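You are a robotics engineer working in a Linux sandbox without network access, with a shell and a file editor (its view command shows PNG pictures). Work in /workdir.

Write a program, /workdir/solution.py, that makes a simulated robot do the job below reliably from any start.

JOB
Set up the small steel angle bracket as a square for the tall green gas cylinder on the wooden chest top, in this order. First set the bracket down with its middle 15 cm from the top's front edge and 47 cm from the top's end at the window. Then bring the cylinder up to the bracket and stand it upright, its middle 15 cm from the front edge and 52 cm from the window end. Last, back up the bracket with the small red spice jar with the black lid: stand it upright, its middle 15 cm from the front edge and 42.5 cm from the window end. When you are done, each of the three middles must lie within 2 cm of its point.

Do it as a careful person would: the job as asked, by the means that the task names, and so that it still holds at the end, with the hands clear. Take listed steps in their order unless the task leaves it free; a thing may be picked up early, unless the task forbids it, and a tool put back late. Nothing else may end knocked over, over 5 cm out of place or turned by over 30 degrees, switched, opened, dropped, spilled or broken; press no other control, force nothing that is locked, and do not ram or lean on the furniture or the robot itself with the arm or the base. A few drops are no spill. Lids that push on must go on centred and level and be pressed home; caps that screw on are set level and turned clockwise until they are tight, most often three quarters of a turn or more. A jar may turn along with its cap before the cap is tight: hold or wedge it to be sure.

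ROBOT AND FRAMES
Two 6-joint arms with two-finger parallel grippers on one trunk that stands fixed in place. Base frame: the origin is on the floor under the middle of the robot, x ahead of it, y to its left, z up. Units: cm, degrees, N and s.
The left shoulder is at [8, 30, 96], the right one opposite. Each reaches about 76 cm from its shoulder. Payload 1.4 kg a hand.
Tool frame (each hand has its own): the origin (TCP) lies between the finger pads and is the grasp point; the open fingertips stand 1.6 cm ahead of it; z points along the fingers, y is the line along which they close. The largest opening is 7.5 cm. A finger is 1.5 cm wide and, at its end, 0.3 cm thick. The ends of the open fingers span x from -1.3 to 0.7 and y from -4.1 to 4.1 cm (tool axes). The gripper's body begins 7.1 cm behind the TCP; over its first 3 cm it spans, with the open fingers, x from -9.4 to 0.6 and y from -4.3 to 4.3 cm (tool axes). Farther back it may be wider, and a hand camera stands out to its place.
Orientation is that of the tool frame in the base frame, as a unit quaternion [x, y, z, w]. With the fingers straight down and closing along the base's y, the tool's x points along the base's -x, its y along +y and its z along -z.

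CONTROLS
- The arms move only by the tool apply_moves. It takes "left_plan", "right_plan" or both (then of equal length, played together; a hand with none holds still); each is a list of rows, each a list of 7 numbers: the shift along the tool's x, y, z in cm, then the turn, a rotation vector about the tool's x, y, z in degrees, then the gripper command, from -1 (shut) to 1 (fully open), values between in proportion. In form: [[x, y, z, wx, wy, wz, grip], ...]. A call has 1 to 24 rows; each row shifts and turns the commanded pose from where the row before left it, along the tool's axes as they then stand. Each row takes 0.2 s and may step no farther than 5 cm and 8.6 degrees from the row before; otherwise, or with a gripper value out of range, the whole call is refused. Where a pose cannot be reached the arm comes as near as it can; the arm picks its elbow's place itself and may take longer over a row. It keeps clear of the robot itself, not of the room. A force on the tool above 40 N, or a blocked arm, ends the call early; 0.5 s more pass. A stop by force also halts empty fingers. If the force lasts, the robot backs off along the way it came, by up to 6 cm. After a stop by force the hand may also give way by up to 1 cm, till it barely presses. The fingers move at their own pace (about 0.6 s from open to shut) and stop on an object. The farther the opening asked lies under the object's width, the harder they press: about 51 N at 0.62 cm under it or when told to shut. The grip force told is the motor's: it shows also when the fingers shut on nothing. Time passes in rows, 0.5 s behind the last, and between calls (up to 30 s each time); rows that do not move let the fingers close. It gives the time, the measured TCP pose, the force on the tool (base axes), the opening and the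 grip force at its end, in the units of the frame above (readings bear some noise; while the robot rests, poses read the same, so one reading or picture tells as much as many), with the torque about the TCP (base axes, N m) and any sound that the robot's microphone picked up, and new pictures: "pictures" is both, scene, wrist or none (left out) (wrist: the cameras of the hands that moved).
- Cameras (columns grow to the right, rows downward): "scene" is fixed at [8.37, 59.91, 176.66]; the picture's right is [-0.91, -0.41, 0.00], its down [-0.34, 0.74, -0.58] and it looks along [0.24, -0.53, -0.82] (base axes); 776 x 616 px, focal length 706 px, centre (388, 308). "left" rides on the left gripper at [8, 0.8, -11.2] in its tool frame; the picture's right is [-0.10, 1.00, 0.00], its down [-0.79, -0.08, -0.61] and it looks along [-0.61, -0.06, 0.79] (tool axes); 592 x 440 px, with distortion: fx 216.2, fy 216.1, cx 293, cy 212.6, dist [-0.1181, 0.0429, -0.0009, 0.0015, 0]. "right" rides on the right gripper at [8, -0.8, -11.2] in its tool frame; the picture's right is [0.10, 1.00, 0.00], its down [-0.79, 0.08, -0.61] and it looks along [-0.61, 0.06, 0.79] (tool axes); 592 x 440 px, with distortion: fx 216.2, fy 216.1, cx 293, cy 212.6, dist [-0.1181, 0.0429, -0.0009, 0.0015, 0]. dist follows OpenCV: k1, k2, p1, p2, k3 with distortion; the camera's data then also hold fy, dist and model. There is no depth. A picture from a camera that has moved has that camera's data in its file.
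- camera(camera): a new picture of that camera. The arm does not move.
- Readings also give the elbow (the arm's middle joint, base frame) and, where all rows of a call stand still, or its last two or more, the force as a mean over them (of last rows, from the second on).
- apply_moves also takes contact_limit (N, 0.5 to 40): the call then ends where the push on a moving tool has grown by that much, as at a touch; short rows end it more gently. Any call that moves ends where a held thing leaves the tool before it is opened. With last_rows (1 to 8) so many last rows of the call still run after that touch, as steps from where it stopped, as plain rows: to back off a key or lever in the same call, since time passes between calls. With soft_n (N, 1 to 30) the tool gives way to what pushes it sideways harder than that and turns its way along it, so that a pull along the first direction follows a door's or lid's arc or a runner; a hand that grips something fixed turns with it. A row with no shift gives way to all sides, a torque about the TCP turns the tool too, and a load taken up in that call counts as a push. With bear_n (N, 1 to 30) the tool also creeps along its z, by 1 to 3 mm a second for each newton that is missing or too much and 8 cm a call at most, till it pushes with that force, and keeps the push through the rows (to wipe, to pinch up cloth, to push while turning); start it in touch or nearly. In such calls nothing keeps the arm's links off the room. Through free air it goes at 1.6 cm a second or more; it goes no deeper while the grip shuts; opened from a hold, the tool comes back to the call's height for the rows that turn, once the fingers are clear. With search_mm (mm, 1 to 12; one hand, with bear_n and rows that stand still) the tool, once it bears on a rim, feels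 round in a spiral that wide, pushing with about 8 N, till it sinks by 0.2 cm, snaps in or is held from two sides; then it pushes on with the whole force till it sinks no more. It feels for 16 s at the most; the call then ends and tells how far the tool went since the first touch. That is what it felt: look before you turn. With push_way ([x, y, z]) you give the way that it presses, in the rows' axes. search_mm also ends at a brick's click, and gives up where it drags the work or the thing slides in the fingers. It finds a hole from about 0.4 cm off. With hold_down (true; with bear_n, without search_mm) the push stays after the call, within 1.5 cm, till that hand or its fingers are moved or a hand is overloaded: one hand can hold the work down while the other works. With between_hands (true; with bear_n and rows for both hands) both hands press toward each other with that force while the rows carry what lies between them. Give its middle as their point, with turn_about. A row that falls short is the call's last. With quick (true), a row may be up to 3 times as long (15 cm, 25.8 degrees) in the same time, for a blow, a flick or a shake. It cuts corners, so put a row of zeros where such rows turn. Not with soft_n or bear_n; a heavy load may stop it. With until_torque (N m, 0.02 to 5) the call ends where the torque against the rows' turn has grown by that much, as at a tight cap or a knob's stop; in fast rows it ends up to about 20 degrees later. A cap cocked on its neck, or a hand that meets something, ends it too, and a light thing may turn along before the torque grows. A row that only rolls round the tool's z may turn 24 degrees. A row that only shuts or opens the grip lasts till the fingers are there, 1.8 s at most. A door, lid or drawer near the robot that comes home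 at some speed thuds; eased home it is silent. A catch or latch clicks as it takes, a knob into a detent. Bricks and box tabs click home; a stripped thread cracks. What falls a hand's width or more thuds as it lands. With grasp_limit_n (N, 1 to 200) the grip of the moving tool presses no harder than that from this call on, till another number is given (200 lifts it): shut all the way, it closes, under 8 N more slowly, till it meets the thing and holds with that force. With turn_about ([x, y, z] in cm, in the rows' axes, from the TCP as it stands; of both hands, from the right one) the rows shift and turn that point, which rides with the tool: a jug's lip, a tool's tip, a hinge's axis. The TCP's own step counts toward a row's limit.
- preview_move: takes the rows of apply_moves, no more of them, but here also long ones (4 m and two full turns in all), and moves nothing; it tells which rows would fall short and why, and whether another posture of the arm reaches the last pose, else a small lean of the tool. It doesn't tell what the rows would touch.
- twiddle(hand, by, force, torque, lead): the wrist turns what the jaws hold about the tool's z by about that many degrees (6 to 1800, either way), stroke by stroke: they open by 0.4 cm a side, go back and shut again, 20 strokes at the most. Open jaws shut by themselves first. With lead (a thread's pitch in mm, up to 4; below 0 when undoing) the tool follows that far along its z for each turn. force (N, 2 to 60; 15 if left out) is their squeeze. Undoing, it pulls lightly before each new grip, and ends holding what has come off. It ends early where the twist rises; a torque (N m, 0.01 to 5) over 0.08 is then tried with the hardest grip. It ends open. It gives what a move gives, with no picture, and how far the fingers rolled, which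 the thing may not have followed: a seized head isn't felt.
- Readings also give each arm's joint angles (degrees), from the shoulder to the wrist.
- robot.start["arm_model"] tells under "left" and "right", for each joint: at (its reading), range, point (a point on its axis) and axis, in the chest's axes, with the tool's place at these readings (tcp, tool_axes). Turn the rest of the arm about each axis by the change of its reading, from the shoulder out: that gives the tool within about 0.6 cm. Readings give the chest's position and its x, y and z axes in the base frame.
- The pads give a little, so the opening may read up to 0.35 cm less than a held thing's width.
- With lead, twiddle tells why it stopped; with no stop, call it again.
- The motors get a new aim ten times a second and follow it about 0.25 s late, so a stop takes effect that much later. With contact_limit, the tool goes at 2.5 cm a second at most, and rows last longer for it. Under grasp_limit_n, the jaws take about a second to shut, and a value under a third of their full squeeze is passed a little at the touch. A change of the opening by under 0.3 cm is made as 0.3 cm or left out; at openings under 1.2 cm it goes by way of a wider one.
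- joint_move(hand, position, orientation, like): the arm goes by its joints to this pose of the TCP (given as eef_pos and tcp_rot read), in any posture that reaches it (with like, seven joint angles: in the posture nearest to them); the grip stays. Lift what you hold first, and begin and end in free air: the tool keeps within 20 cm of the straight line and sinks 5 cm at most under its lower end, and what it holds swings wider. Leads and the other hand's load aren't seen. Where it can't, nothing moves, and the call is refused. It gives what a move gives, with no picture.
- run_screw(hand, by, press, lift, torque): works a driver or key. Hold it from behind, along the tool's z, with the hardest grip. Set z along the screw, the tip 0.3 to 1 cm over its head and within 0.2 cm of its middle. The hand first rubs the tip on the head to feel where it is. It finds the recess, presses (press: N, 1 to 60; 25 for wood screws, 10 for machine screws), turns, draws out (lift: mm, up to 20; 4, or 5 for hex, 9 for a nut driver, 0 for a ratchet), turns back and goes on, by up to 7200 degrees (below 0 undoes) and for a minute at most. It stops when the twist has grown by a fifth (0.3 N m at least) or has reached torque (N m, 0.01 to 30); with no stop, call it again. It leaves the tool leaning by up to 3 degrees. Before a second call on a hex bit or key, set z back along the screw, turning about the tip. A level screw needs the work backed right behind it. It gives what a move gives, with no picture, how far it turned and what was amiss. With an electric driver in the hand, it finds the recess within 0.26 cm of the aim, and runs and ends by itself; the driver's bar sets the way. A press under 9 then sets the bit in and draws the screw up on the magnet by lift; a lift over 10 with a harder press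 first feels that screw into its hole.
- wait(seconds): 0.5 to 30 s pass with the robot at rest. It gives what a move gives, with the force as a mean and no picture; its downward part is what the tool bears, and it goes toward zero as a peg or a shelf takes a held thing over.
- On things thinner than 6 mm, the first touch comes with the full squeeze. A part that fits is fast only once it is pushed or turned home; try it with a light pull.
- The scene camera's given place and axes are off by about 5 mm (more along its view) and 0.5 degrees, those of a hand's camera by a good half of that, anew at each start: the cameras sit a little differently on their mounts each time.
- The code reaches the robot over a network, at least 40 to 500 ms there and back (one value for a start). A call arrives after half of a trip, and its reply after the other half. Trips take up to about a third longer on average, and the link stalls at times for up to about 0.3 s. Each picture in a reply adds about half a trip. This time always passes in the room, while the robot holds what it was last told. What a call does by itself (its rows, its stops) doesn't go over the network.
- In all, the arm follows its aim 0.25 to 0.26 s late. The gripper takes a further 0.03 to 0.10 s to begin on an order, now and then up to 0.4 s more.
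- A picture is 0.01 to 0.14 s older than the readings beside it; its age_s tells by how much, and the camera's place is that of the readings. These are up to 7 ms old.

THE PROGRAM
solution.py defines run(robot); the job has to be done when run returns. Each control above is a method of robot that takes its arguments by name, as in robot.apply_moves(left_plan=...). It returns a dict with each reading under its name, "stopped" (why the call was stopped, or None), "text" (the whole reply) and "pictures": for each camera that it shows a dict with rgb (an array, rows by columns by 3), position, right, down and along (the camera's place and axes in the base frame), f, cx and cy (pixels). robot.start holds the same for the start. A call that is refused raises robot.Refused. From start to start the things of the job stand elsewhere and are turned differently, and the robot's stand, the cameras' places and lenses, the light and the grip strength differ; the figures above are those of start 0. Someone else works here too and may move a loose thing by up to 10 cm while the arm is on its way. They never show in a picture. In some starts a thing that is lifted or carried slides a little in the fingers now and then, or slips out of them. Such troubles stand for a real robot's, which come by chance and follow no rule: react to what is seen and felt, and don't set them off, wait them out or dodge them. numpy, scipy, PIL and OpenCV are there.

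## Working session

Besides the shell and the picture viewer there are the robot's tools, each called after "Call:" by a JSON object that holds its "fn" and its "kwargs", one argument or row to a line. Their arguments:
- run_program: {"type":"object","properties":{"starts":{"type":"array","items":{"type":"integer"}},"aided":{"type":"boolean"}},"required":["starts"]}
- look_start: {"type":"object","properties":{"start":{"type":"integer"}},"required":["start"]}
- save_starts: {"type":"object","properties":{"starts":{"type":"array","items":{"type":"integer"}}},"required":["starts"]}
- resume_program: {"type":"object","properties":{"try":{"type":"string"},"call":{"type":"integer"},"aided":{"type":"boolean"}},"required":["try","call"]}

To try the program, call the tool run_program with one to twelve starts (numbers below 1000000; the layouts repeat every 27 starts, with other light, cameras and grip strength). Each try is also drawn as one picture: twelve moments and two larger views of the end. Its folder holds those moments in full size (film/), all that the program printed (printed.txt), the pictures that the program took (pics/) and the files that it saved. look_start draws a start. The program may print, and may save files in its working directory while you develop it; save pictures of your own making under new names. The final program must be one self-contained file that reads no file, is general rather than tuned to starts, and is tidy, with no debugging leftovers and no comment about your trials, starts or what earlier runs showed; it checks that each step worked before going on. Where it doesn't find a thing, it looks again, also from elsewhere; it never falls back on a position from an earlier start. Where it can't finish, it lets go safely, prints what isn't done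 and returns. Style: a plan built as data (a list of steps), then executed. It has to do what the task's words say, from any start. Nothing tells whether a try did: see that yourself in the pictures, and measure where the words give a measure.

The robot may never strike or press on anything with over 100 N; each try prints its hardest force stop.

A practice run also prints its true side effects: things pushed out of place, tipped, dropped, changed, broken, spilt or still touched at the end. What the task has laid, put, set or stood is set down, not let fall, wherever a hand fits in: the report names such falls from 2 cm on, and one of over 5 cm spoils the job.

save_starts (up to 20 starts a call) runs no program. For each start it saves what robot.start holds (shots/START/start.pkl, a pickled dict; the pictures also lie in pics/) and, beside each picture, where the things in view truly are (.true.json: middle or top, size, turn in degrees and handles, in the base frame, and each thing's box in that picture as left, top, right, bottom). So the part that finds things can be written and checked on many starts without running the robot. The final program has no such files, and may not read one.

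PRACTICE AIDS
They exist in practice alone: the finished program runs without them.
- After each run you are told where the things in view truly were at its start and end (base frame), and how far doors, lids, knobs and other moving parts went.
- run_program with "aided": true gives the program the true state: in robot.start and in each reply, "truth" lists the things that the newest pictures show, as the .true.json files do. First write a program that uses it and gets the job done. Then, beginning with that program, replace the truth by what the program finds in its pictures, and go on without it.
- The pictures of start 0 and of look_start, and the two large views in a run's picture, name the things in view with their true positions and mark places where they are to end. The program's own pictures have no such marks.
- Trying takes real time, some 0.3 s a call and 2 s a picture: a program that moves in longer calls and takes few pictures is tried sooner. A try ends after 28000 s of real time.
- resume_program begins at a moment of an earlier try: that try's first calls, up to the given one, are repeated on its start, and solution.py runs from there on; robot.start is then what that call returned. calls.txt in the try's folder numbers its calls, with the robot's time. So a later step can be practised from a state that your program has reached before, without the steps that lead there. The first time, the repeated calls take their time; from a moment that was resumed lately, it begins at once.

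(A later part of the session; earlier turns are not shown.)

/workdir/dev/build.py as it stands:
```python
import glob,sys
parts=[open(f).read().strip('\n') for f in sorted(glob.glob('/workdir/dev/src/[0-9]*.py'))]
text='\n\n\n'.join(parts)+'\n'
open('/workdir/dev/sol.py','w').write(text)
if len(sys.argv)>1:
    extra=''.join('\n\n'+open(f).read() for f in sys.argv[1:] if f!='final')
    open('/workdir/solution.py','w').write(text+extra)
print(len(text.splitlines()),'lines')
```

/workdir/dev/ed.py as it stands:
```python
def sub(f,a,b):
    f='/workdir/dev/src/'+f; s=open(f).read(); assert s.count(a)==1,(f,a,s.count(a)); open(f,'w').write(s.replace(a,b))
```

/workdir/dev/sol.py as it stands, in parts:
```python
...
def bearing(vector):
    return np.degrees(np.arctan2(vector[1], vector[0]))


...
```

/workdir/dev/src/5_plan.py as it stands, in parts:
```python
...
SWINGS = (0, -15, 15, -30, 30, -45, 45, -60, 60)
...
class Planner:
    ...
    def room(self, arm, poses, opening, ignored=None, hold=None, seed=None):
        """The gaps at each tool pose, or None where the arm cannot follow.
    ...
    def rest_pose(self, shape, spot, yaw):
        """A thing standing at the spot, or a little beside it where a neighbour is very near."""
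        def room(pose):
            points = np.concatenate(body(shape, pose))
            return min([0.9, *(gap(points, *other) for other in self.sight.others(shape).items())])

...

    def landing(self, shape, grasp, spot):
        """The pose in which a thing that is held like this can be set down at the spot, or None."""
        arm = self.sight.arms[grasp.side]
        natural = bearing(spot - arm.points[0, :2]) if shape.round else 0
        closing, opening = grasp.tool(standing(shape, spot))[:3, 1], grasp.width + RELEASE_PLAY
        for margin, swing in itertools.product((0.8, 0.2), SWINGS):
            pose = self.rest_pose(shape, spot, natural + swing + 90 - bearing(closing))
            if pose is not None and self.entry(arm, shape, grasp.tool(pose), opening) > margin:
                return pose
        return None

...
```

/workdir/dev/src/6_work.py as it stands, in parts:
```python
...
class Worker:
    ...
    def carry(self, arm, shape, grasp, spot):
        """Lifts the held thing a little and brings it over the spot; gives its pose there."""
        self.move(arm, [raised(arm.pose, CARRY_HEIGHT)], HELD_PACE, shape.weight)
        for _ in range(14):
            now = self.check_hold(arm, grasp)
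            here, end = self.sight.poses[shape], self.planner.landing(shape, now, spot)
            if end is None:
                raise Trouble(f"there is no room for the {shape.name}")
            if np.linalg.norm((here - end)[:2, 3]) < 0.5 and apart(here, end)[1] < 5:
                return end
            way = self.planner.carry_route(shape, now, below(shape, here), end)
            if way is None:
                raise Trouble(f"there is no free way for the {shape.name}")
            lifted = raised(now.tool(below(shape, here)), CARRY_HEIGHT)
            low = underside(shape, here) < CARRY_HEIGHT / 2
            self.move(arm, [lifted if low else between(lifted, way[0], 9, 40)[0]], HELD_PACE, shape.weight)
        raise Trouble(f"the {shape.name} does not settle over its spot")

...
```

```bash
cd /workdir; cut -c1-220 runs/022_start2004/trace.txt
```

```text
#1 t88.6 move.follow l n1 p[22.04, 31.94, 102.1] F[-0.3, -1.6, -1.9] w7.26 g0.1  
#2 t89.9 move.follow r n1 p[21.83, -31.84, 102.16] F[-0.9, 1.6, -2.3] w7.49 g0.1  
#3 t90.8 _run_code.prepare l n1 p[22.05, 31.93, 102.1] F[-1.5, 1.0, -1.8] w7.26 g0.0  
#3 t90.8 _run_code.prepare r n1 p[21.84, -31.84, 102.17] F[-0.9, 1.6, -1.9] w7.49 g0.0  
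#4 t91.9 survey.look l n1 p[22.05, 31.93, 102.11] F[-0.6, 0.2, -1.5] w7.26 g0.0  
#4 t91.9 survey.look r n1 p[21.84, -31.84, 102.17] F[-0.9, 1.5, -2.7] w7.49 g0.2  
      lerr[0.65 -0.85 0.03][-0.92 0.74 0.15] rerr[0.66 -0.96 0.21][0.76 0.05 -1.29]
      cyli e[-0.08 0.02 0.00] @[48.2, -4.0, 98.2] jar e[-0.14 -0.09 0.05] @[45.2, -23.9, 92.2] brac?LOST knob?LOST
#5 t95.9 move.follow r n9 p[35.26, -15.74, 103.19] F[-2.7, -2.8, -4.0] w7.49 g0.0  
#6 t96.7 survey.look r n1 p[35.26, -15.74, 103.2] F[-1.1, -3.0, -2.3] w7.49 g0.2  
      rerr[0.76 -1.06 0.17][0.72 0.09 -1.14]
      cyli e[-0.09 0.00 0.00] @[48.2, -4.0, 98.2] jar e[-0.07 0.01 0.05] @[45.2, -23.9, 92.2] brac e[0.06 0.12 0.00] y-1 @[47.7, -9.0, 90.0]
#7 t100.1 move.follow r n9 p[21.11, -30.77, 101.8] F[1.3, 2.5, 1.4] w7.49 g0.1  
#8 t101.9 approach.set_opening r n4 p[21.12, -30.77, 101.8] F[0.8, 1.0, 0.7] w7.49 g0.1  
#9 t105.1 move.follow r n13 p[41.96, -7.81, 104.29] F[-4.3, -3.1, -2.6] w7.49 g0.1  
#10 t106.0 approach.look r n1 p[41.96, -7.81, 104.29] F[-2.9, -1.9, -1.8] w7.49 g0.0  
      rerr[0.62 -1.14 0.00][0.74 0.68 -0.77]
      cyli e[-0.11 0.02 0.00] @[48.2, -4.0, 98.2] jar? e[-0.07 0.01 0.05] @[45.2, -23.9, 92.2] brac e[0.02 0.11 0.00] y-0 @[47.7, -9.0, 90.0]
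#11 t107.9 move.follow r n5 p[45.26, -5.75, 102.17] F[-5.1, -3.3, -2.0] w7.49 g0.0  
#12 t108.7 approach.look r n1 p[45.27, -5.76, 102.2] F[-3.3, -1.8, -1.6] w7.49 g0.1  
      rerr[0.59 -0.96 -0.03][0.73 0.55 -0.34]
      cyli e[-0.07 0.03 0.00] @[48.2, -4.0, 98.2] jar? e[-0.07 0.01 0.05] @[45.2, -23.9, 92.2] brac e[0.01 0.12 0.00] y-0 @[47.7, -9.0, 90.0]
#13 t110.7 move.follow r n5 p[48.87, -3.96, 99.98] F[-3.1, -2.0, -0.3] w7.49 g0.1  
#14 t111.5 approach.look r n1 p[48.87, -3.96, 99.98] F[-3.6, -2.0, -1.7] w7.49 g0.1  
      rerr[0.60 -0.85 -0.06][0.74 0.57 -0.28]
      cyli e[-0.07 0.03 0.00] @[48.2, -4.0, 98.2] jar? e[-0.07 0.01 0.05] @[45.2, -23.9, 92.2] brac e[-0.02 0.14 0.00] y-1 @[47.7, -9.0, 90.0]
#15 t113.5 grip.set_opening r n4 p[48.92, -3.83, 100.08] F[-1.1, -1.8, 1.3] w5.7 g59.0  
#16 t115.7 move.follow r n8 p[48.8, -3.67, 101.58] F[0.1, 0.1, -10.1] w5.7 g58.9  
#17 t116.5 check_hold.look r n1 p[48.8, -3.67, 101.59] F[0.2, -0.2, -8.6] w5.7 g58.9  
      rerr[0.57 -1.06 -0.33][0.43 0.96 -0.63] hold[1.81 0.00 0.57] lean0.1 under1.21
      cyli* e[-0.11 0.11 -0.09] @[48.1, -4.0, 99.5] jar? e[-0.07 0.01 0.05] @[45.2, -23.9, 92.2] brac? e[-0.02 0.14 0.00] y-1 @[47.7, -9.0, 90.0]
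#18 t119.5 move.follow r n10 p[51.0, 0.53, 102.51] F[-7.7, -5.3, -9.6] w5.7 g59.1  
#19 t120.3 check_hold.look r n1 p[51.0, 0.52, 102.54] F[-5.4, -3.4, -8.1] w5.7 g59.0  
      rerr[0.54 -1.05 -0.35][0.31 1.00 -0.48] hold[1.81 0.00 0.57] lean0.5 under2.12
      cyli* e[-0.15 0.01 -0.06] @[50.4, 0.2, 100.4] jar? e[-0.07 0.01 0.05] @[45.2, -23.9, 92.2] brac? e[-0.02 0.14 0.00] y-1 @[47.7, -9.0, 90.0]
#20 t123.3 move.follow r n10 p[53.57, 4.57, 102.13] F[-5.5, -5.2, -8.6] w5.7 g59.3  
#21 t124.1 check_hold.look r n1 p[53.57, 4.56, 102.14] F[-5.2, -3.6, -8.1] w5.7 g58.1  
      rerr[0.59 -1.12 -0.37][0.24 0.91 -0.67] hold[1.84 0.00 0.56] lean0.4 under1.62
      cyli* e[-0.20 0.00 -0.06] @[53.0, 4.2, 99.9] jar? e[-0.07 0.01 0.05] @[45.2, -23.9, 92.2] brac e[-0.07 -0.04 0.00] y2 @[47.7, -9.0, 90.0]
#22 t126.7 move.follow r n8 p[53.53, 4.63, 100.23] F[3.0, 1.6, 3.7] w5.7 g58.5  
#23 t127.5 check_hold.look r n1 p[53.52, 4.63, 100.24] F[3.7, 2.2, 3.6] w5.7 g58.9  
      rerr[0.66 -1.12 -0.17][0.40 0.63 -0.75] hold[1.84 -0.00 0.56] lean0.1 under-0.04
      cyli* e[-0.18 0.08 -0.03] @[53.0, 4.2, 98.2] jar? e[-0.07 0.01 0.05] @[45.2, -23.9, 92.2] brac e[-0.08 -0.06 0.00] y3 @[47.7, -9.0, 90.0]
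#24 t129.1 let_go.follow r n3 p[53.49, 4.71, 100.27] F[-1.5, -1.8, -1.8] w5.7 g58.3  
#25 t131.1 let_go.set_opening r n4 p[53.55, 4.62, 100.24] F[-0.8, -1.2, 0.4] w7.3 g0.1  
#26 t133.8 move.follow r n10 p[46.78, 0.55, 104.89] F[4.6, 2.6, 1.5] w7.3 g0.1  
#27 t138.0 move.follow r n17 p[21.25, -30.66, 102.15] F[1.4, -1.7, 0.1] w7.3 g0.0  
#28 t138.8 survey.look l n1 p[22.13, 31.96, 102.27] F[0.2, 0.6, -1.5] w7.26 g0.0  
#28 t138.8 survey.look r n1 p[21.25, -30.68, 102.14] F[0.7, -0.1, 0.7] w7.3 g0.0  
      lerr[0.67 -0.87 -0.00][-0.90 0.85 0.13] rerr[0.70 -1.02 0.22][0.69 -0.06 -1.41]
      cyli e[-0.08 0.04 0.00] @[52.9, 4.2, 98.2] jar e[-0.13 -0.06 0.05] @[45.2, -23.9, 92.2] brac e[-0.06 -0.12 0.00] y-1 @[47.7, -9.0, 90.0] knob e[-0.04 -0.17 0.00]
#29 t141.1 approach.set_opening r n4 p[21.24, -30.64, 102.13] F[1.0, 0.3, 2.1] w2.24 g0.2  
#30 t144.1 move.follow r n12 p[42.07, -10.35, 98.51] F[2.5, 1.0, 0.6] w2.24 g0.0  
#31 t145.0 approach.look r n1 p[42.08, -10.34, 98.5] F[0.6, -1.5, -0.3] w2.24 g0.1  
      rerr[0.78 -1.05 -0.01][0.39 -0.10 -1.07]
      cyli e[-0.08 0.04 0.00] @[52.9, 4.2, 98.2] jar e[0.01 -0.06 0.05] @[45.2, -23.9, 92.2] brac e[0.03 0.08 0.00] y-3 @[47.7, -9.0, 90.0]
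#32 t147.0 move.follow r n5 p[44.57, -10.0, 94.62] F[-1.8, -0.7, 1.5] w2.24 g0.0  
#33 t147.8 approach.look r n1 p[44.56, -10.0, 94.62] F[-1.1, -0.2, 1.2] w2.24 g0.0  
      rerr[0.81 -0.89 0.07][0.56 -0.33 -0.81]
      cyli e[-0.07 0.01 0.00] @[52.9, 4.2, 98.2] jar e[-0.01 -0.05 0.05] @[45.2, -23.9, 92.2] brac e[0.05 -0.04 0.00] y1 @[39.7, -11.5, 90.0]
#34 t151.6 move.follow r n10 p[39.29, -9.81, 101.66] F[0.9, 0.2, -1.6] w2.24 g0.1  
#35 t154.8 move.follow r n12 p[21.06, -30.89, 101.79] F[0.8, 2.1, 0.2] w2.24 g0.1  
#36 t155.6 survey.look l n1 p[22.15, 31.96, 102.3] F[-0.7, 1.2, -0.3] w7.26 g0.1  
#36 t155.6 survey.look r n1 p[21.06, -30.9, 101.79] F[0.6, 1.6, 1.7] w2.24 g0.0  
      lerr[0.69 -0.87 0.01][-0.87 0.77 0.14] rerr[0.70 -1.02 0.23][0.62 -0.11 -1.27]
      cyli e[-0.08 -0.00 0.00] @[52.9, 4.2, 98.2] jar e[-0.14 -0.08 0.05] @[45.2, -23.9, 92.2] brac e[-0.11 -0.06 0.00] y-1 @[39.7, -11.5, 90.0] knob e[-0.04 -0.17 0.00]
#37 t157.7 approach.set_opening r n4 p[21.05, -30.9, 101.79] F[0.4, 1.6, 1.2] w2.24 g0.0  
#38 t160.4 move.follow r n10 p[33.97, -12.27, 98.24] F[-2.8, -4.9, -3.1] w2.24 g0.0  
#39 t161.2 approach.look r n1 p[33.97, -12.26, 98.22] F[-1.5, -3.2, -1.7] w2.24 g0.1  
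      rerr[0.80 -1.02 0.11][0.49 -0.37 -1.23]
      cyli e[-0.06 0.00 0.00] @[52.9, 4.2, 98.2] jar e[-0.12 -0.07 0.05] @[45.2, -23.9, 92.2] brac e[0.02 0.03 0.00] y-4 @[39.7, -11.5, 90.0]
#40 t163.2 move.follow r n5 p[36.71, -12.2, 94.4] F[-0.5, 1.0, 1.8] w2.24 g0.1  
#41 t164.0 approach.look r n1 p[36.71, -12.2, 94.39] F[-0.3, 0.7, 2.4] w2.24 g0.1  
      rerr[0.84 -0.91 0.12][0.50 -0.55 -1.02]
      cyli e[-0.06 0.01 0.00] @[52.9, 4.2, 98.2] jar e[-0.13 -0.04 0.05] @[45.2, -23.9, 92.2] brac e[0.05 0.01 0.00] y-5 @[39.7, -11.5, 90.0]
#42 t166.2 move.follow r n5 p[39.04, -12.94, 90.6] F[2.3, 2.6, 2.4] w2.24 g0.0  
#43 t167.0 approach.look r n1 p[39.03, -12.95, 90.58] F[-0.3, 0.2, 2.3] w2.24 g0.1  
      rerr[0.82 -0.92 0.09][0.52 -0.40 -0.96]
      cyli e[-0.06 0.01 0.00] @[52.9, 4.2, 98.2] jar e[-0.14 -0.06 0.05] @[45.2, -23.9, 92.2] brac e[0.21 -0.03 0.00] y1 @[39.7, -11.5, 90.0]
#44 t168.8 move.follow r n4 p[39.27, -13.0, 90.57] F[2.4, 2.5, 0.9] w2.24 g0.1  
#45 t169.7 approach.look r n1 p[39.27, -13.0, 90.57] F[2.4, 2.4, -0.1] w2.24 g0.0  
      rerr[0.81 -0.91 -0.00][0.48 -0.20 -1.02]
      cyli e[-0.08 0.00 0.00] @[52.9, 4.2, 98.2] jar e[-0.13 0.01 0.05] @[45.2, -23.9, 92.2] brac e[0.24 0.11 0.00] y2 @[39.7, -11.5, 90.0]
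#46 t171.7 grip.set_opening r n4 p[39.27, -13.01, 90.58] F[2.1, 2.1, 0.4] w0.16 g58.7  
#47 t173.9 move.follow r n8 p[39.12, -12.84, 92.34] F[1.3, -1.1, -2.5] w0.16 g58.9  
#48 t174.7 check_hold.look r n1 p[39.12, -12.84, 92.34] F[0.0, 0.1, -2.0] w0.16 g59.1  
      rerr[0.87 -1.00 0.00][0.49 -0.29 -1.32] hold[-0.23 1.40 0.90] lean0.0 under1.72
      cyli e[-0.08 0.00 0.00] @[52.9, 4.2, 98.2] jar e[-0.16 0.06 0.05] @[45.2, -23.9, 92.2] brac* e[0.34 0.11 0.02] y0 @[39.5, -11.6, 91.7]
#49 t179.3 move.follow r n18 p[47.21, -10.36, 92.45] F[-7.0, -4.0, -2.7] w0.16 g59.0  
#50 t180.2 check_hold.look r n1 p[47.2, -10.35, 92.46] F[-4.3, -2.5, -0.9] w0.16 g59.2  
      rerr[0.84 -0.85 0.02][0.63 -0.31 -0.90] hold[-0.23 1.40 0.90] lean0.3 under1.84
      cyli e[-0.07 0.01 0.00] @[52.9, 4.2, 98.2] jar e[-0.11 0.13 0.05] @[45.2, -23.9, 92.2] brac* e[0.34 0.07 -0.06] y0 @[47.4, -8.9, 91.9]
#51 t183.0 move.follow r n9 p[47.39, -10.22, 90.63] F[3.3, 2.0, 2.3] w0.16 g59.0  
#52 t183.8 check_hold.look r n1 p[47.39, -10.22, 90.62] F[2.8, 1.7, 2.2] w0.16 g58.4  
      rerr[0.84 -1.08 -0.01][0.41 -0.20 -1.37] hold[-0.23 1.40 0.90] lean0.5 under0.00
      cyli e[-0.10 -0.00 0.00] @[52.9, 4.2, 98.2] jar e[-0.25 0.15 0.05] @[45.2, -23.9, 92.2] brac* e[0.25 -0.00 0.02] y-0 TILT1 @[47.7, -8.9, 90.0]
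#53 t185.4 let_go.follow r n3 p[47.39, -10.11, 90.63] F[1.9, -0.2, 0.2] w0.16 g59.0  
#54 t187.1 let_go.set_opening r n4 p[47.37, -10.06, 90.63] F[2.5, 1.3, -0.7] w1.86 g0.0  
#55 t189.7 move.follow r n10 p[41.92, -9.86, 98.15] F[0.0, -0.9, -4.2] w1.86 g0.1  
#56 t192.8 move.follow r n12 p[21.09, -30.85, 101.99] F[0.8, 2.5, -3.1] w1.86 g0.1  
#57 t193.6 survey.look l n1 p[22.2, 31.98, 102.33] F[-1.6, 1.1, -1.0] w7.26 g0.1  
#57 t193.6 survey.look r n1 p[21.09, -30.85, 101.99] F[1.0, 0.4, -1.2] w1.86 g0.0  
      lerr[0.65 -0.87 0.02][-0.84 0.80 0.23] rerr[0.70 -1.01 0.20][0.67 -0.10 -1.24]
      cyli e[-0.08 0.02 0.00] @[52.9, 4.2, 98.2] jar e[-0.18 -0.01 0.05] @[45.2, -23.9, 92.2] brac e[-0.01 -0.03 0.00] y-4 @[47.7, -8.9, 90.0] knob e[-0.04 -0.17 0.00]
#58 t195.9 approach.set_opening l n4 p[22.2, 31.98, 102.34] F[0.2, -0.1, -0.4] w7.26 g0.1  
#59 t199.4 move.follow l n14 p[46.27, 7.66, 104.94] F[-0.3, 0.1, 0.6] w7.26 g0.0  
#60 t200.2 approach.look l n1 p[46.32, 7.57, 105.01] F[-1.5, 0.4, -1.3] w7.26 g0.2  
      lerr[0.64 -0.57 -0.45][0.58 1.06 -0.15]
      cyli e[-0.10 0.00 0.00] @[52.9, 4.2, 98.2] jar e[-0.22 -0.09 0.05] @[45.2, -23.9, 92.2] brac e[0.02 -0.15 0.00] y-4 @[47.7, -8.9, 90.0]
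#61 t202.3 move.follow l n5 p[49.79, 5.58, 102.55] F[-6.7, 2.7, -1.4] w7.26 g0.1  
#62 t203.1 approach.look l n1 p[49.81, 5.58, 102.53] F[-3.8, 2.2, -0.7] w7.26 g0.0  
      lerr[0.61 -0.62 -0.42][0.57 1.02 -0.49]
      cyli e[0.03 0.20 0.00] @[52.9, 4.2, 98.2] jar e[-0.21 0.12 0.05] @[45.2, -23.9, 92.2] brac e[0.03 -0.10 0.00] y-0 @[47.7, -8.9, 90.0]
#63 t205.1 move.follow l n5 p[53.41, 3.84, 100.61] F[-4.1, 1.9, -1.0] w7.26 g0.0  
#64 t205.9 approach.look l n1 p[53.41, 3.84, 100.61] F[-4.3, 1.6, -1.1] w7.26 g0.1  
      lerr[0.61 -0.59 -0.42][0.55 0.99 -0.50]
      cyli e[0.03 0.26 0.00] @[52.9, 4.2, 98.2] jar e[-0.11 0.04 0.05] @[45.2, -23.9, 92.2] brac e[-0.02 0.07 0.00] y-1 @[47.7, -8.9, 90.0]
#65 t208.0 grip.set_opening l n4 p[53.6, 3.9, 100.63] F[-2.1, -0.1, 1.0] w5.7 g59.0  
#66 t210.2 move.follow l n8 p[53.8, 3.82, 102.24] F[0.3, 0.4, -8.9] w5.7 g58.6  
#67 t211.0 check_hold.look l n1 p[53.8, 3.82, 102.26] F[-0.3, -1.1, -8.8] w5.7 g59.4  
      lerr[0.47 -0.55 -0.80][0.77 1.72 -0.48] hold[1.80 0.00 0.75] lean0.5 under1.39
      cyli* e[-0.02 0.33 0.11] @[53.1, 4.1, 99.5] jar e[-0.11 -0.01 0.05] @[45.2, -23.9, 92.2] brac e[-0.03 -0.01 0.00] y-0 @[47.7, -8.9, 90.0]
#68 t214.2 move.follow l n10 p[51.25, -0.26, 102.74] F[4.4, -2.2, -6.0] w5.7 g59.0  
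#69 t215.0 check_hold.look l n1 p[51.24, -0.26, 102.74] F[4.3, -2.5, -5.7] w5.7 g58.9  
      lerr[0.61 -0.40 -0.88][1.04 1.59 -0.07] hold[1.80 0.00 0.75] lean0.6 under1.76
      cyli* e[-0.04 0.17 0.09] TILT1 @[50.7, 0.3, 99.9] jar e[-0.08 0.04 0.05] @[45.2, -23.9, 92.2] brac e[0.04 -0.03 0.00] y0 @[47.7, -8.9, 90.0]
#70 t218.1 move.follow l n10 p[48.32, -4.21, 102.82] F[-0.6, 0.8, -6.8] w5.7 g59.1  
#71 t218.9 check_hold.look l n1 p[48.3, -4.24, 102.82] F[-2.2, 2.0, -7.5] w5.7 g59.2  
      lerr[0.68 -0.31 -0.82][1.26 1.47 0.11] hold[1.81 0.00 0.74] lean0.1 under1.89
      cyli* e[0.02 0.22 0.09] @[47.8, -3.6, 100.0] jar e[0.03 0.03 0.05] @[45.2, -23.9, 92.2] brac e[0.06 0.34 0.00] y-3 @[47.7, -8.9, 90.0]
#72 t221.7 move.follow l n9 p[48.35, -4.06, 100.71] F[1.3, -2.6, 1.6] w5.7 g58.6  
#73 t222.5 check_hold.look l n1 p[48.36, -4.06, 100.71] F[0.4, -2.0, 1.4] w5.7 g58.9  
      lerr[0.71 -0.42 -0.59][0.93 1.05 -0.09] hold[1.81 0.00 0.74] lean0.2 under-0.01
      cyli* e[0.04 0.20 0.00] @[47.8, -3.6, 98.2] jar e[-0.02 0.14 0.05] @[45.2, -23.9, 92.2] brac e[0.17 0.33 0.00] y-7 @[47.7, -8.9, 90.0]
#74 t224.1 let_go.follow l n3 p[48.23, -4.21, 100.75] F[-0.1, 1.3, -2.2] w5.7 g58.9  
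#75 t226.1 let_go.set_opening l n4 p[48.25, -4.19, 100.73] F[0.8, 0.6, 0.6] w7.3 g0.1  
#76 t228.6 move.follow l n9 p[42.1, 0.99, 105.16] F[5.4, -3.8, 2.9] w7.3 g0.1  
#77 t232.4 move.follow l n16 p[21.45, 33.0, 102.46] F[-0.1, -2.4, -0.4] w7.3 g0.0  
#78 t233.3 survey.look l n1 p[21.45, 33.01, 102.47] F[1.5, -0.4, -2.0] w7.3 g0.1  
#78 t233.3 survey.look r n1 p[21.17, -30.86, 102.15] F[1.5, 1.1, -0.5] w1.86 g0.0  
      lerr[0.64 -0.96 0.02][-0.99 0.75 0.04] rerr[0.67 -1.00 0.19][0.67 -0.01 -1.29]
      cyli e[-0.15 -0.01 0.00] @[47.8, -3.6, 98.2] jar e[-0.13 -0.06 0.05] @[45.2, -23.9, 92.2] brac e[-0.05 0.04 0.00] y-5 @[47.7, -8.9, 90.0] knob e[-0.07 -0.21 0.00]
#79 t236.7 approach.set_opening r n4 p[21.08, -30.81, 102.15] F[-0.2, 0.6, -0.4] w7.04 g0.0  
#80 t238.9 move.follow r n8 p[37.96, -24.73, 99.38] F[-1.9, -0.6, 1.9] w7.04 g0.2  
#81 t239.8 approach.look r n1 p[37.96, -24.7, 99.35] F[-0.4, -1.1, 1.6] w7.04 g0.0  
      rerr[0.78 -0.99 0.15][0.97 -0.03 -0.93]
      cyli e[-0.15 -0.04 0.00] @[47.8, -3.6, 98.2] jar e[-0.10 0.00 0.05] @[45.2, -23.9, 92.2] brac e[0.01 0.16 0.00] y0 @[47.7, -8.9, 90.0]
#82 t242.3 move.follow r n8 p[45.15, -23.74, 98.05] F[-4.6, -0.8, -2.0] w7.04 g0.1  
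#83 t243.2 approach.look r n1 p[45.15, -23.74, 98.05] F[-4.3, -1.7, -0.8] w7.04 g0.1  
      rerr[0.74 -0.89 0.04][1.00 0.18 -0.67]
      cyli e[-0.15 -0.04 0.00] @[47.8, -3.6, 98.2] jar e[-0.08 0.00 0.05] @[45.2, -23.9, 92.2] brac e[0.03 0.13 0.00] y-1 @[47.7, -8.9, 90.0]
#84 t245.1 move.follow r n5 p[45.2, -23.93, 93.57] F[-1.5, 0.2, 2.2] w7.04 g0.1  
#85 t245.9 approach.look r n1 p[45.18, -23.97, 93.52] F[0.1, 0.1, 1.1] w7.04 g0.0  
      rerr[0.82 -0.88 0.08][1.05 0.03 -0.73]
      cyli e[-0.15 -0.04 0.00] @[47.8, -3.6, 98.2] jar e[-0.15 -0.00 0.05] @[45.2, -23.9, 92.2] brac e[0.03 0.13 0.00] y-1 @[47.7, -8.9, 90.0]
#86 t247.9 grip.set_opening r n4 p[45.16, -23.96, 93.52] F[-0.7, 0.8, 1.9] w4.26 g58.8  
#87 t250.2 move.follow r n8 p[45.12, -23.69, 95.31] F[0.4, 0.3, -3.4] w4.26 g58.8  
#88 t251.0 check_hold.look r n1 p[45.13, -23.69, 95.31] F[-0.2, -0.4, -2.9] w4.26 g58.9  
      rerr[0.78 -1.02 0.04][0.99 0.16 -1.01] hold[1.01 -0.00 0.88] lean0.9 under1.72
      cyli e[-0.15 -0.04 0.00] @[47.8, -3.6, 98.2] jar* e[-0.22 0.02 0.01] TILT1 @[45.2, -23.7, 94.0] brac e[0.03 0.15 0.00] y-1 @[47.7, -8.9, 90.0]
#89 t256.4 move.follow r n22 p[46.67, -18.38, 95.41] F[-4.5, -0.8, -1.6] w4.26 g58.8  
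#90 t257.3 check_hold.look r n1 p[46.66, -18.37, 95.42] F[-3.6, -0.3, -1.8] w4.26 g58.7  
      rerr[0.76 -1.01 0.02][0.76 0.44 -0.90] hold[1.01 -0.00 0.88] lean0.6 under1.80
      cyli e[-0.15 -0.04 0.00] @[47.8, -3.6, 98.2] jar* e[-0.14 -0.07 -0.03] @[46.6, -18.3, 94.1] brac e[0.19 0.11 0.00] y-17 @[47.7, -8.9, 90.0]
#91 t260.5 move.follow r n11 p[48.18, -13.58, 95.26] F[-4.2, -1.8, -2.4] w4.26 g58.9  
#92 t261.3 check_hold.look r n1 p[48.19, -13.58, 95.27] F[-4.2, -1.4, -1.6] w4.26 g59.0  
      rerr[0.76 -1.10 -0.04][0.65 0.58 -1.10] hold[1.01 -0.00 0.87] lean0.2 under1.65
      cyli e[-0.15 -0.04 0.00] @[47.8, -3.6, 98.2] jar* e[-0.23 0.04 0.00] TILT1 @[48.2, -13.7, 93.9] brac e[0.23 0.03 0.00] y-12 @[47.7, -8.9, 90.0]
#93 t267.0 move.follow r n23 p[48.05, -13.4, 95.24] F[0.8, -0.8, -1.5] w4.26 g59.3  
#94 t267.8 check_hold.look r n1 p[48.05, -13.38, 95.23] F[-0.8, -1.1, 0.1] w4.26 g58.8  
      rerr[0.80 -1.05 -0.02][0.81 0.14 -1.08] hold[1.01 -0.00 0.87] lean0.4 under1.60
      cyli e[-0.15 -0.04 0.00] @[47.8, -3.6, 98.2] jar* e[-0.24 -0.01 -0.03] TILT1 @[48.1, -13.4, 93.9] brac e[0.16 0.19 0.00] y-2 @[47.7, -8.9, 90.0]
#95 t273.7 move.follow r n24 p[48.05, -13.29, 95.29] F[-1.7, 0.2, -0.5] w4.26 g59.2  
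#96 t276.9 move.follow r n13 p[48.16, -13.28, 95.34] F[-2.8, -0.3, -0.1] w4.26 g58.7  
#97 t277.7 check_hold.look r n1 p[48.17, -13.28, 95.34] F[-2.0, 0.5, -0.4] w4.26 g58.9  
      rerr[0.62 -1.02 -0.06][0.43 0.93 -0.92] hold[1.01 0.00 0.86] lean0.4 under1.73
      cyli e[-0.15 -0.04 0.00] @[47.8, -3.6, 98.2] jar* e[-0.19 -0.19 -0.00] TILT1 @[48.0, -13.1, 94.0] brac e[0.15 0.02 0.00] y-11 @[47.7, -8.9, 90.0]
#98 t283.6 move.follow r n24 p[47.99, -13.49, 94.82] F[4.6, 1.3, -0.5] w4.26 g59.3  
#99 t285.4 move.follow r n6 p[47.95, -13.58, 94.82] F[1.5, 0.6, -1.4] w4.26 g59.2  
#100 t286.2 check_hold.look r n1 p[47.95, -13.58, 94.82] F[2.3, -0.1, -0.4] w4.26 g59.0  
      rerr[0.76 -1.09 -0.11][0.63 0.42 -1.09] hold[1.02 0.00 0.86] lean0.4 under1.18
      cyli e[-0.15 -0.04 0.00] @[47.8, -3.6, 98.2] jar* e[-0.28 0.05 -0.05] TILT1 @[48.0, -13.7, 93.5] brac e[0.18 -0.02 0.00] y-8 @[47.7, -8.9, 90.0]
#101 t292.1 move.follow r n24 p[48.04, -13.57, 95.08] F[-2.6, -2.3, -0.9] w4.26 g59.5  
#102 t294.1 move.follow r n7 p[48.12, -13.53, 95.18] F[-3.4, -3.8, -1.8] w4.26 g58.9  
#103 t294.9 check_hold.look r n1 p[48.13, -13.52, 95.19] F[-3.2, -2.4, -1.0] w4.26 g58.6  
      rerr[0.82 -1.13 -0.01][0.75 -0.25 -1.17] hold[1.02 0.00 0.86] lean0.5 under1.62
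      cyli e[-0.15 -0.04 0.00] @[47.8, -3.6, 98.2] jar* e[-0.23 0.07 -0.01] TILT1 @[48.2, -13.7, 93.9] brac e[0.26 0.10 0.00] y-4 @[47.7, -8.9, 90.0]
#104 t300.8 move.follow r n24 p[48.01, -13.68, 94.86] F[2.9, 2.7, -1.0] w4.26 g59.1  
#105 t302.7 move.follow r n6 p[48.05, -13.57, 94.77] F[-1.7, 0.7, -2.6] w4.26 g58.8  
#106 t303.5 check_hold.look r n1 p[48.05, -13.57, 94.78] F[1.5, 1.2, -2.2] w4.26 g58.7  
      rerr[0.72 -0.93 -0.06][0.71 0.37 -0.71] hold[1.02 0.00 0.86] lean0.3 under1.14
      cyli e[-0.14 -0.05 0.00] @[47.8, -3.6, 98.2] jar* e[-0.25 -0.00 0.01] TILT1 @[48.0, -13.5, 93.4] brac e[0.25 0.10 0.00] y-4 @[47.7, -8.9, 90.0]
#107 t309.4 move.follow r n24 p[48.2, -13.63, 95.04] F[-3.8, -0.5, -1.4] w4.26 g58.3  
#108 t311.4 move.follow r n7 p[48.33, -13.6, 95.09] F[-4.8, 0.6, -1.5] w4.26 g58.6  
#109 t312.2 check_hold.look r n1 p[48.33, -13.6, 95.1] F[-4.1, 0.0, -1.5] w4.26 g58.9  
      rerr[0.63 -1.04 -0.05][0.42 0.88 -0.88] hold[1.02 0.00 0.86] lean0.1 under1.48
      cyli e[-0.13 -0.08 0.00] @[47.8, -3.6, 98.2] jar* e[-0.23 -0.17 0.03] TILT1 @[48.2, -13.5, 93.7] brac e[0.10 0.03 0.00] y-7 @[47.7, -8.9, 90.0]
#110 t314.9 move.follow r n8 p[48.21, -13.34, 93.6] F[-0.1, 0.1, 0.5] w4.26 g59.3  
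#111 t315.9 check_hold.look r n1 p[48.22, -13.35, 93.6] F[0.4, -0.2, 0.6] w4.26 g59.0  
      rerr[0.77 -1.12 0.00][0.50 0.73 -1.18] hold[1.02 0.00 0.86] lean0.7 under-0.03
      cyli e[-0.15 -0.07 0.00] @[47.8, -3.6, 98.2] jar* e[-0.23 -0.06 -0.05] @[48.2, -13.4, 92.3] brac e[0.18 0.00 0.00] y-6 @[47.7, -8.9, 90.0]
#112 t317.5 let_go.follow r n3 p[48.16, -13.29, 93.64] F[3.6, -0.2, -1.5] w4.26 g59.1  
#113 t319.1 let_go.set_opening r n4 p[48.12, -13.29, 93.64] F[2.9, 0.7, -0.7] w5.95 g0.0  
#114 t321.7 move.follow r n10 p[43.33, -18.5, 99.72] F[-0.8, 1.3, -4.9] w5.95 g0.0  
#115 t324.6 move.follow r n11 p[20.96, -30.76, 102.11] F[0.5, 2.9, -4.0] w5.95 g0.1  
#116 t325.4 survey.look l n1 p[21.51, 33.0, 102.68] F[0.3, -0.7, 0.1] w7.3 g0.2  
#116 t325.4 survey.look r n1 p[20.93, -30.86, 102.15] F[0.4, 0.5, -2.6] w5.95 g0.1  
      lerr[0.65 -0.93 0.03][-0.91 0.72 0.19] rerr[0.69 -0.98 0.19][0.75 -0.04 -1.15]
      cyli e[-0.15 -0.07 0.00] @[47.8, -3.6, 98.2] jar e[-0.23 -0.06 0.05] @[48.2, -13.4, 92.2] brac e[0.15 -0.06 0.00] y-9 @[47.7, -8.9, 90.0] knob e[-0.07 -0.21 0.00]
```

```bash
cd /workdir/dev; python - <<'E'
from ed import sub
sub('5_plan.py','''    def landing(self, shape, grasp, spot):
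        """The pose in which a thing that is held like this can be set down at the spot, or None."""
''','''    def landing(self, shape, grasp, spot, former=None):
        """The pose in which a thing that is held like this can be set down at the spot, or None.

        A former choice keeps its heading as long as the hand has room.
        """
''')
sub('5_plan.py','''        for margin, swing in itertools.product((0.8, 0.2), SWINGS):
            pose = self.rest_pose(shape, spot, natural + swing + 90 - bearing(closing))
''','''        kept = [] if former is None else [(0.2, bearing(former[:3, 0]))]
        yaws = [natural + swing + 90 - bearing(closing) for swing in SWINGS]
        for margin, yaw in [*kept, *itertools.product((0.8, 0.2), yaws)]:
            pose = self.rest_pose(shape, spot, yaw)
''')
sub('6_work.py','''HELD_PACE, shape.weight)
        for _ in range(14):''','''HELD_PACE, shape.weight)
        end = None
        for _ in range(14):''')
sub('6_work.py',"self.planner.landing(shape, now, spot)","self.planner.landing(shape, now, spot, end)")
E
python build.py devlog.py; export OMP_NUM_THREADS=1 OPENBLAS_NUM_THREADS=1; python t8.py 0 40 | tail -12 | cut -c1-260; cat s2.py
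```

```text
1279 lines
1 True ['angle bracket -> [13.6 35.9] yaw 108'] ['moved', 'jar:r4.4 e0.9', 'bra:r0.2 e0.7', 'cyl:l5.7 e11.5', 'jar:r4.4 e14.6'] 2.7 {'gas c': [15.0, 52.3], 'spice': [15.0, 42.4], 'angle': [15.0, 47.0], 'woode': [10.0, 77.4]}
40 of 40
"""Flags looks in traces whose estimates are off, and lists large forces."""
import re,sys,numpy as np
from s1 import parse
for d in sys.argv[1:]:
    t=parse(d+'/trace.txt'); worst={}; flags=[]; fmax=max(t,key=lambda c:np.linalg.norm(c['F']))
    for c in t:
        for m in re.finditer(r'(cyli|jar|brac|knob)([*?]?) e\[(.*?)\](?: y(\S+))?(?: TILT(\d+))?',c['notes']):
            e=np.linalg.norm([float(x) for x in m[3].split()]); worst[m[1]]=max(worst.get(m[1],0),e)
            if (e>0.7 and m[1]!='knob') or e>1.2 or (m[5] and int(m[5])>5) or (m[4] and abs(float(m[4]))>25): flags.append(f"#{c['n']} {c['what']} {m[0]}")
        if 'survey' in c['what'] and re.search(r'(cyli|jar|brac)\?',c['notes']): flags.append(f"#{c['n']} survey miss")
    print(d,' '.join(f'{k}:{v:.2f}' for k,v in worst.items()),'Fmax',round(np.linalg.norm(fmax['F']),1),fmax['what'],fmax['n'])
    for f in flags: print('    ',f)
```

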